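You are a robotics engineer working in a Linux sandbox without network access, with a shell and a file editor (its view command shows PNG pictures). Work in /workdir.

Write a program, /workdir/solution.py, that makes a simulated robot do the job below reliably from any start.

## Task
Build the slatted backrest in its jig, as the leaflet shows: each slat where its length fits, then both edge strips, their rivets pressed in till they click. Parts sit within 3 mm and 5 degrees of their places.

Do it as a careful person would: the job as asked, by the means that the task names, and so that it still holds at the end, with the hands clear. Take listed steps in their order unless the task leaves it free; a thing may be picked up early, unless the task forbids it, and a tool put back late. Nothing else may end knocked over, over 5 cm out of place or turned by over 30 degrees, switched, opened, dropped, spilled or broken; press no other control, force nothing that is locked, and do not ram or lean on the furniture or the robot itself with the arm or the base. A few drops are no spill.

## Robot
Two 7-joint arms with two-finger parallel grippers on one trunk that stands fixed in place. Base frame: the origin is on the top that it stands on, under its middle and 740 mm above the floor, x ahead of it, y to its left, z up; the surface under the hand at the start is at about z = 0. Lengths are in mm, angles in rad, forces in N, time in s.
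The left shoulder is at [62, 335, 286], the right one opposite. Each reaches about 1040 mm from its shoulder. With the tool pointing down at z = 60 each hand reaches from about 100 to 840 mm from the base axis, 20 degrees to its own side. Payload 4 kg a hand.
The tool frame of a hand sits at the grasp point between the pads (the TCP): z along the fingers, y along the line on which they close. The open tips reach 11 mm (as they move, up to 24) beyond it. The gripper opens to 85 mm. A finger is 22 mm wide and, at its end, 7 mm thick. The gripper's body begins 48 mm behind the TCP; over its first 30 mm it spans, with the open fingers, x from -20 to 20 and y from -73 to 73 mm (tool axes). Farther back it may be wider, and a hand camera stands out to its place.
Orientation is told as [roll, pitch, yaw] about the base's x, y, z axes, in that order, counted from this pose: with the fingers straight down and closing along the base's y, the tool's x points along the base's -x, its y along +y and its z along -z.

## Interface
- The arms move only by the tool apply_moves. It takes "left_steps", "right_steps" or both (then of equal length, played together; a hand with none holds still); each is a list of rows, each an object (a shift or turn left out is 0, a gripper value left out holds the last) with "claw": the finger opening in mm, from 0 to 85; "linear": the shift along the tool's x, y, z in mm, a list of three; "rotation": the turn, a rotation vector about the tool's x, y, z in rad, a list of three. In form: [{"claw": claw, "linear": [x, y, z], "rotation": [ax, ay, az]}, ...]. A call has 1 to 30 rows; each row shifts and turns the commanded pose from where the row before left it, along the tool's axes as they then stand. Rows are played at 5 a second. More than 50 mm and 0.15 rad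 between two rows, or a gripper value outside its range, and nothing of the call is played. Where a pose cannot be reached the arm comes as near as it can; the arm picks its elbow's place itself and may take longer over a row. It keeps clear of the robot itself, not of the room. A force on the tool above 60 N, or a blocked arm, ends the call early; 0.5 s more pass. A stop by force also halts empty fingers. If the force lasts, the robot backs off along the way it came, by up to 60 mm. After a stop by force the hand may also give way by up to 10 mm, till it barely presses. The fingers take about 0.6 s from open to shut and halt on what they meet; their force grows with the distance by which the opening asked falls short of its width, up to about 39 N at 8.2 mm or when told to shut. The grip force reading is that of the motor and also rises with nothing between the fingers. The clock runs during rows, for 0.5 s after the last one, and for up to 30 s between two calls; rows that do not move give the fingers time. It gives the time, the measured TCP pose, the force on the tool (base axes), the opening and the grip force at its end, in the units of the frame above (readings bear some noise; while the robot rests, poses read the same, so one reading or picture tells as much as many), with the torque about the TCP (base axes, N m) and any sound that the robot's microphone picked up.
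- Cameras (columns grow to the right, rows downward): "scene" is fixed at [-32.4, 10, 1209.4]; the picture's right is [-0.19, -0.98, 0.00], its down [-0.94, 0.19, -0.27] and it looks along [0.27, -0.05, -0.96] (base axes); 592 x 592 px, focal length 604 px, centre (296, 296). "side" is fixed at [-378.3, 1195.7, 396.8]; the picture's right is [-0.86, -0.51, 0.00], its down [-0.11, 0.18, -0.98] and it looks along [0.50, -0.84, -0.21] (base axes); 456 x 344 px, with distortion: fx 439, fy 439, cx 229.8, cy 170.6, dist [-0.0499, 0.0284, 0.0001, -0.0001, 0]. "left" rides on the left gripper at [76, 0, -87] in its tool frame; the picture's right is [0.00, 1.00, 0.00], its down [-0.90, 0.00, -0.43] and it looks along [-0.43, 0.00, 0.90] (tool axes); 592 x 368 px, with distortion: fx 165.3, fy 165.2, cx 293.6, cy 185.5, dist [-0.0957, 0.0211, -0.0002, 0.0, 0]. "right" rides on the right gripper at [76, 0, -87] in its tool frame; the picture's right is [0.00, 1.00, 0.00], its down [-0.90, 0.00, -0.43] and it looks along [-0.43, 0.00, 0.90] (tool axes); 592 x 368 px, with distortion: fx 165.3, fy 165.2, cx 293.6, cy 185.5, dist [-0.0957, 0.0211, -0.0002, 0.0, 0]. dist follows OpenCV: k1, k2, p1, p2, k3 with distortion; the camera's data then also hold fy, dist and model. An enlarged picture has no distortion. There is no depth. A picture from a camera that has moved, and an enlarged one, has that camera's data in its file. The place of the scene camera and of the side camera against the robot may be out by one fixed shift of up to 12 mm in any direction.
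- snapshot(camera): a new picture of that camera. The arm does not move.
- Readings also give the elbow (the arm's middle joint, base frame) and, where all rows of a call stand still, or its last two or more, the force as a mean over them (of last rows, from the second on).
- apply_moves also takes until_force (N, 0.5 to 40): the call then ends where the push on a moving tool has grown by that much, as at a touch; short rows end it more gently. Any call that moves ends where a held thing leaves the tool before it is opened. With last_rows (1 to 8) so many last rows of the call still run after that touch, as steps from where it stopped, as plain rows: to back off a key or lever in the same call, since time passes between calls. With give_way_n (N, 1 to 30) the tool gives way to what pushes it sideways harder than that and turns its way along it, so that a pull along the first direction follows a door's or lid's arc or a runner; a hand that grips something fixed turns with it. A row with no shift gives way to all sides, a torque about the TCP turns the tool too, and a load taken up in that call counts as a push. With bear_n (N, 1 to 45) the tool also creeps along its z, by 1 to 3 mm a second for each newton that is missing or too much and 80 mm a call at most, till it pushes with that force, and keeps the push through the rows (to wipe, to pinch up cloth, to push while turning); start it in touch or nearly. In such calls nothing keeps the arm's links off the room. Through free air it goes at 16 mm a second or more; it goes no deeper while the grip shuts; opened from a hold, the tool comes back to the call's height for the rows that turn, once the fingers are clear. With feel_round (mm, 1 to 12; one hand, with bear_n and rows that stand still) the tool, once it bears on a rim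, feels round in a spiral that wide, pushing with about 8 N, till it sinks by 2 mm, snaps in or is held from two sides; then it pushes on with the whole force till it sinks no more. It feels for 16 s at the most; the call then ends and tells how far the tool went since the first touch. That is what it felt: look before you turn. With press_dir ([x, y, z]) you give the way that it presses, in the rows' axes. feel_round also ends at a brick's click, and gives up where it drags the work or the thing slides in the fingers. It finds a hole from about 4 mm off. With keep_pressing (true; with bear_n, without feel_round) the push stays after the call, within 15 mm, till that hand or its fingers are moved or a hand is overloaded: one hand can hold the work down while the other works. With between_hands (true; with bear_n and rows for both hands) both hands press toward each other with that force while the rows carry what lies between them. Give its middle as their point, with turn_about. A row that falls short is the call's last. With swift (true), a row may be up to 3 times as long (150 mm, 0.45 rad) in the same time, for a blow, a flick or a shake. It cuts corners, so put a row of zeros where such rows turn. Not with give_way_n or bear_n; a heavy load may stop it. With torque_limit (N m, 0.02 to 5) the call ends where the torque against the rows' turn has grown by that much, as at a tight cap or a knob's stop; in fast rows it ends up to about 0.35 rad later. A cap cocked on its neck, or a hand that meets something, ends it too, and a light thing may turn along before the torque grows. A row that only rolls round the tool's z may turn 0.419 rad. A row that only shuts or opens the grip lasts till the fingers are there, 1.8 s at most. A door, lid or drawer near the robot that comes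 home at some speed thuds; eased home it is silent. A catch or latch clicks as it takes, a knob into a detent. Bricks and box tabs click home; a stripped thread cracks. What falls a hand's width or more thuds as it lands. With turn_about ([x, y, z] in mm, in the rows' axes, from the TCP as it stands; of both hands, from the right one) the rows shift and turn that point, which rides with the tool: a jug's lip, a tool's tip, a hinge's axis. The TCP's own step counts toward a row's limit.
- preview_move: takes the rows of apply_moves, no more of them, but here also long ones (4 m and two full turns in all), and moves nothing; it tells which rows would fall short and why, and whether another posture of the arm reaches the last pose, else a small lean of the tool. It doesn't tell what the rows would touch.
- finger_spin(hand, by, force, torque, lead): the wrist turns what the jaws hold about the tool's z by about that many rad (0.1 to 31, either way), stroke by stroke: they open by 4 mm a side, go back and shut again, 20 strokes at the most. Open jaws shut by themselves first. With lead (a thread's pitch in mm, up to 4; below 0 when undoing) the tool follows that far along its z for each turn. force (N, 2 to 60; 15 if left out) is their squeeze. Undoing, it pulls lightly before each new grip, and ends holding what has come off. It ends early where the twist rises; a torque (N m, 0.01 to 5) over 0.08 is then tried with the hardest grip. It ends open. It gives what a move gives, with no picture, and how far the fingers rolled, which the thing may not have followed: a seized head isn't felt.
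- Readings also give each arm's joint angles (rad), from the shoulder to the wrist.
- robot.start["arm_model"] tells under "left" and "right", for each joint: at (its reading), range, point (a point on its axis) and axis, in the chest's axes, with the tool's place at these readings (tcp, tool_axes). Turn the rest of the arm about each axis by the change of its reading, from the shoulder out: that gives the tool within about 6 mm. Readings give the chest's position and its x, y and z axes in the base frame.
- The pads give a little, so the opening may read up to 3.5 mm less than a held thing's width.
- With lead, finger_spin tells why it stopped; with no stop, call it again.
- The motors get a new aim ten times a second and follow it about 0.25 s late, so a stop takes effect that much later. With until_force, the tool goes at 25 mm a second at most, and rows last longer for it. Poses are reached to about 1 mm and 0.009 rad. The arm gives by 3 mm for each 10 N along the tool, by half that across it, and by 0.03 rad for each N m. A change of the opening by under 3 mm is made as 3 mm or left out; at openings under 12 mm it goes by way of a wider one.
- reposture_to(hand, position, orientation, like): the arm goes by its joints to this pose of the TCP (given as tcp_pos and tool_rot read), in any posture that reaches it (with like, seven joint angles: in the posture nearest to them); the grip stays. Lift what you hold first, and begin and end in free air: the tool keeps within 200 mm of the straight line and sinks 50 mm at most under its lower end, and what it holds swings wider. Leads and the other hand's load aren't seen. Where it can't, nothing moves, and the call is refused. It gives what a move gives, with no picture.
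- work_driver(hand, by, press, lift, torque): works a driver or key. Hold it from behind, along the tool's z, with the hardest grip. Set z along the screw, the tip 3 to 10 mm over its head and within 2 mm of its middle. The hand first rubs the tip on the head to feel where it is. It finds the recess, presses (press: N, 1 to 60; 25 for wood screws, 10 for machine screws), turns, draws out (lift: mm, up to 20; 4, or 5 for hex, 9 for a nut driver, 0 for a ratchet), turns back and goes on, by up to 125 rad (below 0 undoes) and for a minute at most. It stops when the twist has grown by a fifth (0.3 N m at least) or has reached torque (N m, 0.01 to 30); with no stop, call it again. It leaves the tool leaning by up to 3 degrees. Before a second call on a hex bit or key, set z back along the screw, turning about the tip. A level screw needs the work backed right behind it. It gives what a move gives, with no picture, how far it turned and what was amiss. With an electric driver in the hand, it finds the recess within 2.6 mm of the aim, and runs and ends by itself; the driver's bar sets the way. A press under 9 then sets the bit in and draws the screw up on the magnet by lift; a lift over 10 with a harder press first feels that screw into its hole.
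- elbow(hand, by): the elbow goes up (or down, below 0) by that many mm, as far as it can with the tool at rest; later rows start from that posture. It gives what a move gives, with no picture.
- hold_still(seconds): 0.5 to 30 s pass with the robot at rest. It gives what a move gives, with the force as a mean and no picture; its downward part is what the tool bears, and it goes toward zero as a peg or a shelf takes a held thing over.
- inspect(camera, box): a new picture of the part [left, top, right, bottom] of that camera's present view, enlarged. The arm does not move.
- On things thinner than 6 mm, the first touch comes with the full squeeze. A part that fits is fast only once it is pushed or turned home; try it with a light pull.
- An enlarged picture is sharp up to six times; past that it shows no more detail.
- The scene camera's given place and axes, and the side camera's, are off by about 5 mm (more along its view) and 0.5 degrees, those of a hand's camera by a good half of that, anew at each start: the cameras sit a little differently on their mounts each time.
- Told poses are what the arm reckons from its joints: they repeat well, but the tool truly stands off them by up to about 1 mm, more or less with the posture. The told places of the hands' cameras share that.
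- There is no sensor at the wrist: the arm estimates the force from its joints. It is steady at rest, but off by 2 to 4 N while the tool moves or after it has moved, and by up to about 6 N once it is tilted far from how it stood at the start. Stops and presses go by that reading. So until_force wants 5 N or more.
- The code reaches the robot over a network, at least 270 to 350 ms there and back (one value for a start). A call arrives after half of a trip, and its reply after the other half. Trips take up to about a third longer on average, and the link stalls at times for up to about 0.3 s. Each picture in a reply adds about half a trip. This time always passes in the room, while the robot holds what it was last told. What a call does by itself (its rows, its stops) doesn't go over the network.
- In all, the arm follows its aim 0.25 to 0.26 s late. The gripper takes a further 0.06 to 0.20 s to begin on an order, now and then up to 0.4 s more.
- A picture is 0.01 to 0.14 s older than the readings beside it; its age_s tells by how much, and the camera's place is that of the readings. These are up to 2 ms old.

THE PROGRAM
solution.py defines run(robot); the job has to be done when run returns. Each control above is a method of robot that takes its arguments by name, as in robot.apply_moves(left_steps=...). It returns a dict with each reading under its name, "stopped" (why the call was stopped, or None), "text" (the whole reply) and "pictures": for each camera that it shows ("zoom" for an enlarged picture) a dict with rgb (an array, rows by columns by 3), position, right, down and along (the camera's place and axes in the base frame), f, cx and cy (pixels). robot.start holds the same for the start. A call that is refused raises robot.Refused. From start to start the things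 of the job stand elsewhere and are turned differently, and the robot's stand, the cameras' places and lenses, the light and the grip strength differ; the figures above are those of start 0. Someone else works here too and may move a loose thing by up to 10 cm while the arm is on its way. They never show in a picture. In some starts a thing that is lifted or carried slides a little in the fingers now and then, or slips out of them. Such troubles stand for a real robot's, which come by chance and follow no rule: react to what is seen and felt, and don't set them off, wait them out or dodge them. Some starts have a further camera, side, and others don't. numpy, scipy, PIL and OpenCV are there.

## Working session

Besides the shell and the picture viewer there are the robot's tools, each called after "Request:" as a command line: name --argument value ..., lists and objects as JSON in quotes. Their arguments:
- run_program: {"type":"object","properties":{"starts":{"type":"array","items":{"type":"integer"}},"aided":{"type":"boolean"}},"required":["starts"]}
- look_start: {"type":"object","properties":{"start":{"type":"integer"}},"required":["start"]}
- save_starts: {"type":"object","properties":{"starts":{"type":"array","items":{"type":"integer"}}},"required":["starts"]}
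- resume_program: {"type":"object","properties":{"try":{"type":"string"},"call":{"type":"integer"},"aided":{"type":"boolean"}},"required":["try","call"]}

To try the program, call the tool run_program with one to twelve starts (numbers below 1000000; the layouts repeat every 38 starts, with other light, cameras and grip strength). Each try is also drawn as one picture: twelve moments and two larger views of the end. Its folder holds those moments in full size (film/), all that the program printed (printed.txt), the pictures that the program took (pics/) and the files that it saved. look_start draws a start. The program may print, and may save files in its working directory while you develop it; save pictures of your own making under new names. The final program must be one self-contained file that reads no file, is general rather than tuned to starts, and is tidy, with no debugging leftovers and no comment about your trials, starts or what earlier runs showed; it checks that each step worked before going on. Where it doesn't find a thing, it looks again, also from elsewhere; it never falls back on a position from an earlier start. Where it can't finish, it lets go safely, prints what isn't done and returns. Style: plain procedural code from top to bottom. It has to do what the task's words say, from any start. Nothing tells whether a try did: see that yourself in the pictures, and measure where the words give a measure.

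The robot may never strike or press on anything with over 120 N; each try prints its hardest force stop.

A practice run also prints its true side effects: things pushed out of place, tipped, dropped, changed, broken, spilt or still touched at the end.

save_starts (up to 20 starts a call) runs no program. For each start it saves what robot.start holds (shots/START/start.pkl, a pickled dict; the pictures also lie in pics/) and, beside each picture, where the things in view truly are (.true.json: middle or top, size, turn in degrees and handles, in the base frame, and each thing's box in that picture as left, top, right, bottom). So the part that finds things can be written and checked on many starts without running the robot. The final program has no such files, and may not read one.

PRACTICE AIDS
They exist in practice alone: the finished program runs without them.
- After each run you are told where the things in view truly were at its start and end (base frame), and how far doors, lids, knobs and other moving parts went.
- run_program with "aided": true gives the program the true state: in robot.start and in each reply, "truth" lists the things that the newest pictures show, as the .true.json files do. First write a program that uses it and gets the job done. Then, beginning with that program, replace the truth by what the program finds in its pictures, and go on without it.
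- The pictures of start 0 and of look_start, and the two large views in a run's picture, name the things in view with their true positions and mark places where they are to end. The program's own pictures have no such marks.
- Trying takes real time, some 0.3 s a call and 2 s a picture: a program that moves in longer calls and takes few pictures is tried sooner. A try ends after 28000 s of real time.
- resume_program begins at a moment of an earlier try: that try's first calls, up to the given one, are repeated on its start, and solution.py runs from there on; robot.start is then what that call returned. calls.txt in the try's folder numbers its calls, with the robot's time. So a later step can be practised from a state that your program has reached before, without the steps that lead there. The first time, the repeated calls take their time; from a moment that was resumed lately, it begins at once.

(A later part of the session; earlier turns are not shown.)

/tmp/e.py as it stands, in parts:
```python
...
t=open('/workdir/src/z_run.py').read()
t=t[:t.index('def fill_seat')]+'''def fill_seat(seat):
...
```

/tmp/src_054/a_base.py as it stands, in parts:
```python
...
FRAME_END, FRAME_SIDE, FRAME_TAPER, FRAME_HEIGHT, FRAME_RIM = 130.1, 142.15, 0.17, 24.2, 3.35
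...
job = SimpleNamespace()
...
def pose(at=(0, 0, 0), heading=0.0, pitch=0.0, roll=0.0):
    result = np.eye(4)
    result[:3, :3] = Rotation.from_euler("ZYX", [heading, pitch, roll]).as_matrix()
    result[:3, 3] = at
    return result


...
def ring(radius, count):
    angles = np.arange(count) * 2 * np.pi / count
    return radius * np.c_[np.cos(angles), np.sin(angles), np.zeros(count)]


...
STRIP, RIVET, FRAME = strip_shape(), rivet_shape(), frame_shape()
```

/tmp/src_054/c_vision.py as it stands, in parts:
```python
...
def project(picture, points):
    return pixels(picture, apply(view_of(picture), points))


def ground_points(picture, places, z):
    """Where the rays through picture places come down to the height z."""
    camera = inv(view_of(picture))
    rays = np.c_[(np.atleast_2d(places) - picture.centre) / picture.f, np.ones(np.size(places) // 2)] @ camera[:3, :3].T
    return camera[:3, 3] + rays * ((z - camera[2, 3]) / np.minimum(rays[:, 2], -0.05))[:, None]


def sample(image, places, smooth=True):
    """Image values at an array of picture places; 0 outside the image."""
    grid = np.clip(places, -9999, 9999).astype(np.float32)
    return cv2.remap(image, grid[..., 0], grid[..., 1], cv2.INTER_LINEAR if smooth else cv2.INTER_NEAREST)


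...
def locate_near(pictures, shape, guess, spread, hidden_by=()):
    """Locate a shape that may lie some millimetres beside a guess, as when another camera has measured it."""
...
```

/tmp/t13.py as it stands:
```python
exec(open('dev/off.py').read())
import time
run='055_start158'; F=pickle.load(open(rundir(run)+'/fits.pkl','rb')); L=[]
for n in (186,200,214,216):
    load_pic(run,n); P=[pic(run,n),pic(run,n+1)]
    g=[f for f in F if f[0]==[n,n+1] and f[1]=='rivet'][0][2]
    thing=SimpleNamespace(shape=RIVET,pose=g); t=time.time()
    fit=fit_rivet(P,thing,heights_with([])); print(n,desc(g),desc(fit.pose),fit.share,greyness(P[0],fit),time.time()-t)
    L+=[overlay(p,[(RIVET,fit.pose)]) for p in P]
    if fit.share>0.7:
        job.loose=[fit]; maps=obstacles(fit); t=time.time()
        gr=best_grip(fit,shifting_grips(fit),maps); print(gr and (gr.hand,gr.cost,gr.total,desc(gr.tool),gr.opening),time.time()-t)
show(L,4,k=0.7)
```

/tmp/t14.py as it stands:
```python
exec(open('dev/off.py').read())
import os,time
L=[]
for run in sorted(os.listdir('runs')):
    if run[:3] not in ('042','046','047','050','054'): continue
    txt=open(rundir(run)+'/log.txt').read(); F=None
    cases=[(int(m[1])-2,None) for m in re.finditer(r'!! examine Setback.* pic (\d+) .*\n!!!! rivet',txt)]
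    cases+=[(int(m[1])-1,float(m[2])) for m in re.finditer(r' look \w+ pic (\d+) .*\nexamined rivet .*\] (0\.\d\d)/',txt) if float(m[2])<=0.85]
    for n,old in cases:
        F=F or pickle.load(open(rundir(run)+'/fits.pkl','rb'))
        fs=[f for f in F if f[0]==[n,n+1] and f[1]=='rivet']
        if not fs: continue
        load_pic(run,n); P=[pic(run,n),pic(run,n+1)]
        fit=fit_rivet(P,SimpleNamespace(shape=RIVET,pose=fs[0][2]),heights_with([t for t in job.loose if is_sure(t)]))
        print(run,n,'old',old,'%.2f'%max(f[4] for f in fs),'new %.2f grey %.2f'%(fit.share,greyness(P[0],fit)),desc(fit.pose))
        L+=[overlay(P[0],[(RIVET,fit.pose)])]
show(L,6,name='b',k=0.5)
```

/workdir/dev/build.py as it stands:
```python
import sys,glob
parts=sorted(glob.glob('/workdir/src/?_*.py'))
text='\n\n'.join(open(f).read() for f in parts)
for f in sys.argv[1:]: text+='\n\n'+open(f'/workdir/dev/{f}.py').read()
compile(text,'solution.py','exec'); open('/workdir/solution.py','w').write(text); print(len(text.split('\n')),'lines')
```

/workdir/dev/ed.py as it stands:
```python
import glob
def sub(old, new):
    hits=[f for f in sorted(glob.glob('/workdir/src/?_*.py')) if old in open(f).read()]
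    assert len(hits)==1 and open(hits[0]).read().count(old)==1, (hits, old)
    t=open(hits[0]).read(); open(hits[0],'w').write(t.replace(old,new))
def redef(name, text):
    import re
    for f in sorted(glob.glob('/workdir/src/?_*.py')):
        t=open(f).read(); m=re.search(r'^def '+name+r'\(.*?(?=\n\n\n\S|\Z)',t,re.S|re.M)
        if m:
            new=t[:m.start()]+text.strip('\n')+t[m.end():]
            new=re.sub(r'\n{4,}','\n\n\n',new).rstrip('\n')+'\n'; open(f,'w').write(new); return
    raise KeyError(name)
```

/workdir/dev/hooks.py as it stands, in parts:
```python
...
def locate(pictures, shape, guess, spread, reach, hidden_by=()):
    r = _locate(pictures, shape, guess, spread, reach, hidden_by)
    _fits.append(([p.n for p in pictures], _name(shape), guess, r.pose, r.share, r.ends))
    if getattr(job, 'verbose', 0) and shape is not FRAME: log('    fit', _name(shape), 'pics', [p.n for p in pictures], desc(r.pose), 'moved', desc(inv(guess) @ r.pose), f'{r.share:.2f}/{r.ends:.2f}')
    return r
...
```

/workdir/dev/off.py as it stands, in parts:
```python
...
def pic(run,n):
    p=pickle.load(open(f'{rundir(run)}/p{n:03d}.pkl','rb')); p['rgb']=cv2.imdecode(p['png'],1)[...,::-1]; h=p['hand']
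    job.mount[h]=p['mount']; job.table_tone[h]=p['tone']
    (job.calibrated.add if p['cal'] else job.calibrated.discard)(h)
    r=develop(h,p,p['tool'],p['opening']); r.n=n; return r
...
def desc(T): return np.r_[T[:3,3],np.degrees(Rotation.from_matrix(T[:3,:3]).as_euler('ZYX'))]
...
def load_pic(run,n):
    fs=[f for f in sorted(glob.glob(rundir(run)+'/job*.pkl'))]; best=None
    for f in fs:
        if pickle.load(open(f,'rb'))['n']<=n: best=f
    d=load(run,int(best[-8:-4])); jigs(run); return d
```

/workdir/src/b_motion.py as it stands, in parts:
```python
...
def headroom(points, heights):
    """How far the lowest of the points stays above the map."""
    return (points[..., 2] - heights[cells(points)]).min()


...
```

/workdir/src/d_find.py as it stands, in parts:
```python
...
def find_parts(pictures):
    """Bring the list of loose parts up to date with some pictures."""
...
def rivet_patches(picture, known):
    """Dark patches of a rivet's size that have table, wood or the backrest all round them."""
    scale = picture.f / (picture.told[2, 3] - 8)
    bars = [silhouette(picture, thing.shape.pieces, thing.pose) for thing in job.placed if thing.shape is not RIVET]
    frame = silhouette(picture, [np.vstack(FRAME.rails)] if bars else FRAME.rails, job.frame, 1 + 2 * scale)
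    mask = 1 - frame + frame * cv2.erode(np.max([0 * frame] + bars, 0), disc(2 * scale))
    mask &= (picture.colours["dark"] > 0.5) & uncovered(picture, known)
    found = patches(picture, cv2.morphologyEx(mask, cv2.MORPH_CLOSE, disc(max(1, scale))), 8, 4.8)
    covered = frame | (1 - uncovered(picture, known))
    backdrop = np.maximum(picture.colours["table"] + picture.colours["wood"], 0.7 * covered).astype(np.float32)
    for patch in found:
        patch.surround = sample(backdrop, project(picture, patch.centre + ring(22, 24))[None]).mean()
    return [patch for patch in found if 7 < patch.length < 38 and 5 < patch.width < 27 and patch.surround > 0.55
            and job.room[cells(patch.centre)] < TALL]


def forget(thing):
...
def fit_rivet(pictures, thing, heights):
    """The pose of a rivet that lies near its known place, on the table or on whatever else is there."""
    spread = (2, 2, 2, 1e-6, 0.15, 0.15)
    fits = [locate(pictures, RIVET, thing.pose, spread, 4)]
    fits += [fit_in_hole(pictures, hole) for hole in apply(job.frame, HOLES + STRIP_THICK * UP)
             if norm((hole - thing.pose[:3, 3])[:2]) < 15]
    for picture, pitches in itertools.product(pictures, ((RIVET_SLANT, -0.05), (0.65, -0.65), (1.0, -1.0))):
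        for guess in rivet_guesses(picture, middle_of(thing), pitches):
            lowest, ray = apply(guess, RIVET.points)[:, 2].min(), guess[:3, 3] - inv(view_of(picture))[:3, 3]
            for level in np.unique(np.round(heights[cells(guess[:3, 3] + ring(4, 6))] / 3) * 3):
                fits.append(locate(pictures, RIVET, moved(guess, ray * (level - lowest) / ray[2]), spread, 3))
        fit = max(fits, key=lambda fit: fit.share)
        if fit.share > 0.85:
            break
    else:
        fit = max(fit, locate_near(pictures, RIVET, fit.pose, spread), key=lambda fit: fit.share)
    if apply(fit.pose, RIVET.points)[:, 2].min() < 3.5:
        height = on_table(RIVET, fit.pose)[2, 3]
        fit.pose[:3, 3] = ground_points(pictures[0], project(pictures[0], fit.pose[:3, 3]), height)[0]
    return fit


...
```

View /workdir/view/b.png

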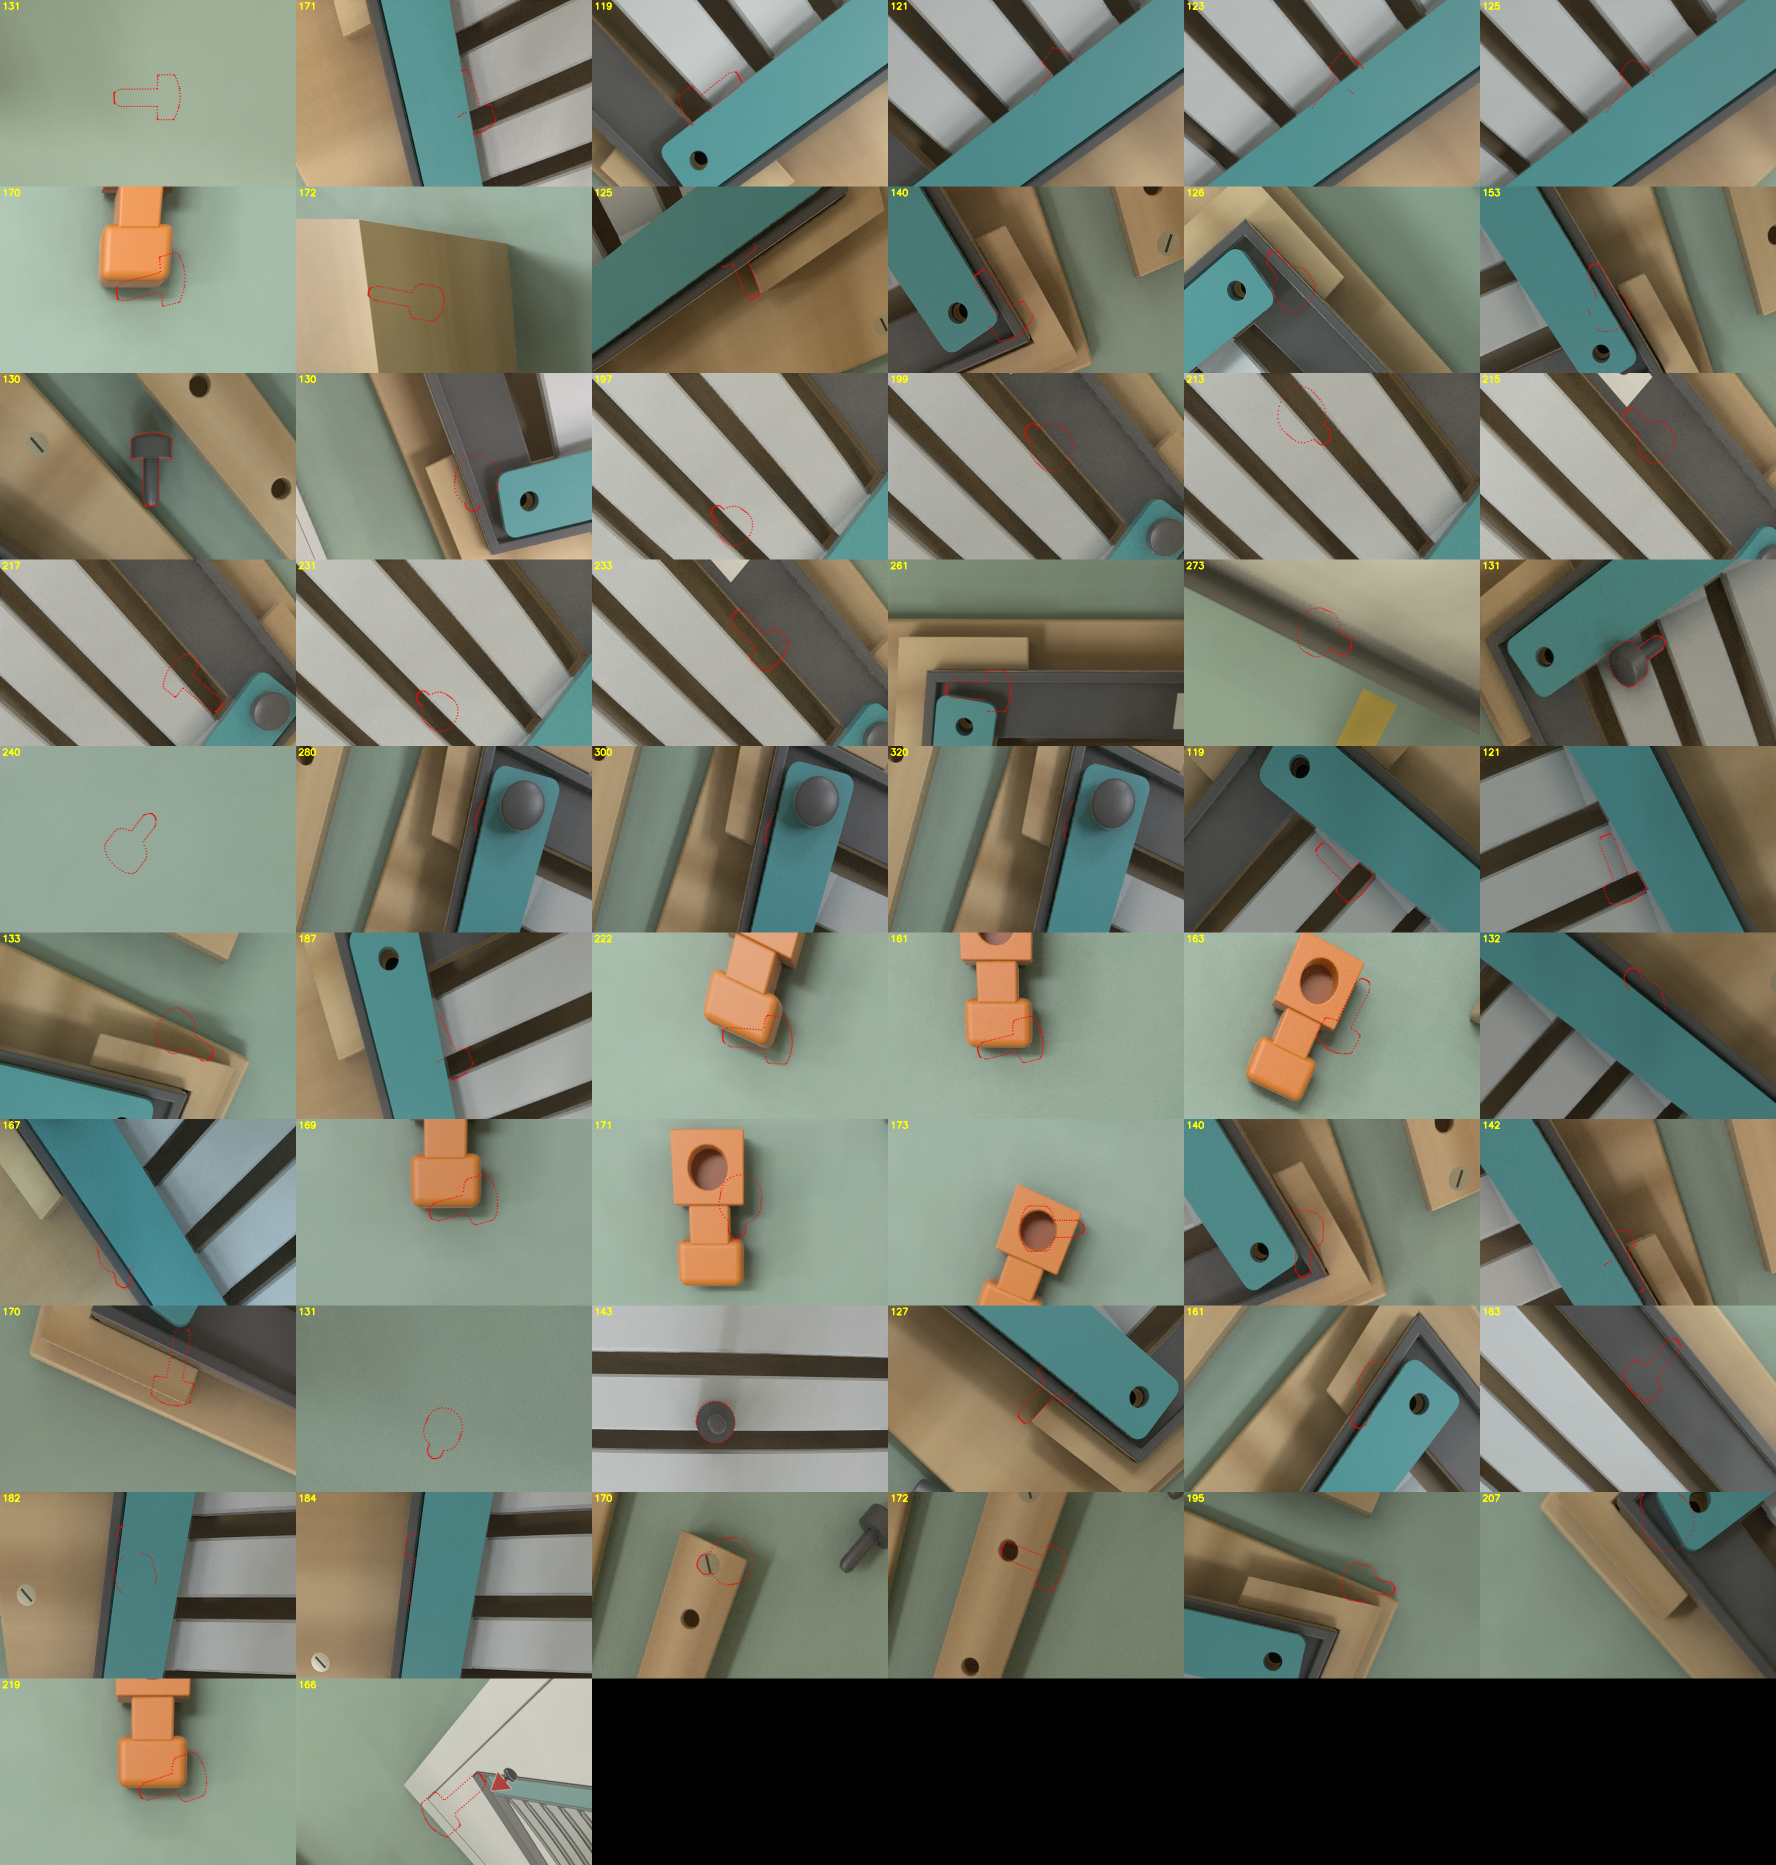

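```bash
cd /workdir; cat > /tmp/e5.py <<'EOF'
exec(open('/workdir/dev/ed.py').read())
sub('''    spread = (2, 2, 2, 1e-6, 0.15, 0.15)
    fits = [locate(pictures, RIVET, thing.pose, spread, 4)]
''','''    def merit(fit):
        return fit.share * (headroom(fit.pose[:3, 3], heights) > 0)

    spread = (2, 2, 2, 1e-6, 0.15, 0.15)
    fits = [locate(pictures, RIVET, thing.pose, spread, 4)]
''')
sub('''        fit = max(fits, key=lambda fit: fit.share)
        if fit.share > 0.85:
            break
    else:
        fit = max(fit, locate_near(pictures, RIVET, fit.pose, spread), key=lambda fit: fit.share)
''','''        fit = max(fits, key=merit)
        if fit.share > 0.85:
            break
    else:
        fit = max(fit, locate_near(pictures, RIVET, fit.pose, spread), key=merit)
''')
sub('''        patch.surround = sample(backdrop, project(picture, patch.centre + ring(22, 24))[None]).mean()
''','''        patch.surround = sample(backdrop, project(picture, patch.centre + ring(22, 24))[None]).mean()
        place = project(picture, patch.centre)
        if sample(frame, place[None, None], False)[0, 0]:
            patch.centre = ground_points(picture, place, FRAME_HEIGHT + 14)[0]
''')
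EOF
python /tmp/e5.py; python /tmp/t13.py; python /tmp/t14.py | awk '$7>0.66'; cat > /tmp/t15.py <<'EOF'
exec(open('dev/off.py').read())
run='055_start158'
for ns in ([184,185],range(188,200),range(202,214)):
    load_pic(run,ns[0]); P=[pic(run,n) for n in ns]; job.loose=[]; find_parts(P)
    print([(desc(t.pose)[:3].round(),round(t.share,2)) for t in job.loose])
EOF
python /tmp/t15.py;  python dev/resume.py 055_start158 672; python dev/build.py hooks _state
```

```text
186 [ 441.02 -108.19   36.48    0.09    0.      0.  ] [ 436.73 -107.1    32.39  -94.27  -42.89   -6.98] 0.864516129032258 0.9305571050100513 3.7999796867370605
('left', np.float64(3.053532515940086), np.float64(3.053532515940086), array([ 436.27, -111.  ,   59.77,  179.81,    0.  ,  180.  ]), np.float64(33.207596480363264)) 0.5603561401367188
200 [450.41 -89.15  42.04   0.06   0.     0.  ] [ 447.15 -104.66   35.21   -4.3    21.17   -1.44] 0.5909090909090909 0.9566284960045662 4.124838829040527
214 [450.15 -88.36  42.04   0.25   0.     0.  ] [ 460.6  -104.98   26.81   -8.43  -15.7     0.28] 0.5276073619631901 0.810751914288458 4.234264373779297
216 [ 460.22 -105.4    36.48  168.91    0.      0.  ] [ 437.31 -107.86   32.86  -93.5   -43.44   -7.47] 0.8579234972677595 0.9316539786138694 2.888798713684082
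('left', np.float64(2.9155844155844157), np.float64(2.9155844155844157), array([ 437.41, -111.61,   60.46,   -3.5 ,    0.  ,  180.  ]), np.float64(33.19568597576004)) 0.4820373058319092
042_start80 171 old None 0.67 new 0.69 grey 0.58 [404.21  87.67  18.12  -1.61  -7.47  -1.52]
046_start74 130 old 0.85 0.85 new 0.85 grey 0.84 [ 349.65 -215.4     7.8   134.5    -1.01   -0.24]
047_start119 131 old 0.7 0.70 new 0.86 grey 0.91 [ 444.6  -105.3    35.25 -170.69   36.04   -3.48]
050_start166 161 old None 0.80 new 0.80 grey 0.00 [ 246.24  693.93    8.32 -167.11  -18.88    0.71]
050_start166 163 old None 0.81 new 0.81 grey 0.02 [251.46 718.13   7.76  88.41   0.23   0.04]
054_start158 143 old 0.75 0.75 new 0.80 grey 1.00 [383.37 -37.49  48.49 -97.66 -84.89  97.59]
054_start165 219 old None 0.68 new 0.68 grey 0.00 [ 250.03  595.25    8.32 -163.71  -19.32   -0.43]
[(array([ 441., -107.,   35.]), np.float32(0.35))]
[(array([ 447., -109.,   36.]), np.float32(0.35))]
[(array([ 446., -110.,   39.]), np.float32(0.35))]
resume at call 672
14723 bytes; placed ['slat 1', 'slat 2', 'slat 3', 'slat 4', 'slat 5', 'slat 6', 'slat 7', 'strip 1', 'strip 2', 'rivet 1', 'rivet 2', 'rivet 3']
2276 lines
```

Request:
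resume_program --try "055_start158" --call 672

```text
start 158: the program ran to its end; ended at 1463 s after 102 calls; force stops 0; side effects: none; picture: runs/056_start158/film.png
truly, at the start (base frame, mm): back slat middle [309.0, 205.0, 14.0], turned -1.0 degrees; back slat middle [404.0, 268.0, 14.0], turned -1.0 degrees; back slat middle [323.0, 335.0, 14.0], turned -2.0 degrees; back slat middle [277.0, 384.0, 14.0], turned 0.0 degrees; back slat middle [430.0, -280.0, 14.0], turned 176.0 degrees; back slat middle [394.0, -347.0, 14.0], turned 0.0 degrees; back slat middle [276.0, -400.0, 14.0], turned -2.0 degrees; edge strip middle [221.0, 451.0, 4.0], turned -91.0 degrees; edge strip middle [345.0, -452.0, 4.0], turned -91.0 degrees; push rivet middle [82.0, -136.0, 8.0], turned -125.0 degrees; push rivet middle [192.0, -106.0, 8.0], turned 160.0 degrees; push rivet middle [186.0, -346.0, 8.0], turned -11.0 degrees; push rivet middle [249.0, -563.0, 8.0], turned -135.0 degrees; leaflet middle [626.0, 20.0, 133.0], turned -89.0 degrees; backrest frame middle [361.0, -15.0, 19.0], turned -90.0 degrees
truly, at the end (base frame, mm): back slat middle [362.0, -16.0, 30.0], turned -90.0 degrees; back slat middle [278.0, -16.0, 30.0], turned -90.0 degrees; back slat middle [418.0, -16.0, 30.0], turned -90.0 degrees; back slat middle [334.0, -16.0, 30.0], turned -90.0 degrees; back slat middle [446.0, -16.0, 30.0], turned 90.0 degrees; back slat middle [306.0, -15.0, 30.0], turned 90.0 degrees; back slat middle [390.0, -16.0, 30.0], turned -90.0 degrees; edge strip middle [362.0, 109.0, 28.0], turned -100.0 degrees; edge strip middle [362.0, -141.0, 28.0], turned -80.0 degrees; push rivet middle [473.0, 90.0, 28.0], turned -86.0 degrees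; push rivet middle [472.0, -122.0, 28.0], turned -78.0 degrees; push rivet middle [250.0, -159.0, 28.0], turned 129.0 degrees; push rivet middle [251.0, 128.0, 28.0], turned -146.0 degrees; arm pad middle [326.0, 520.0, 14.0], turned -90.0 degrees; cross screwdriver middle [500.0, 627.0, 101.0], turned -90.0 degrees; pad plate middle [356.0, 605.0, 6.0], turned -90.0 degrees
The backrest is built.
events  clicks 4 543 s real 10 cpu
```

```bash
cd /workdir; python dev/build.py && python dev/unused.py; python dev/build.py hooks; cp -r src /tmp/src_057
```

```text
2129 lines
unused global run
121
2256 lines
```

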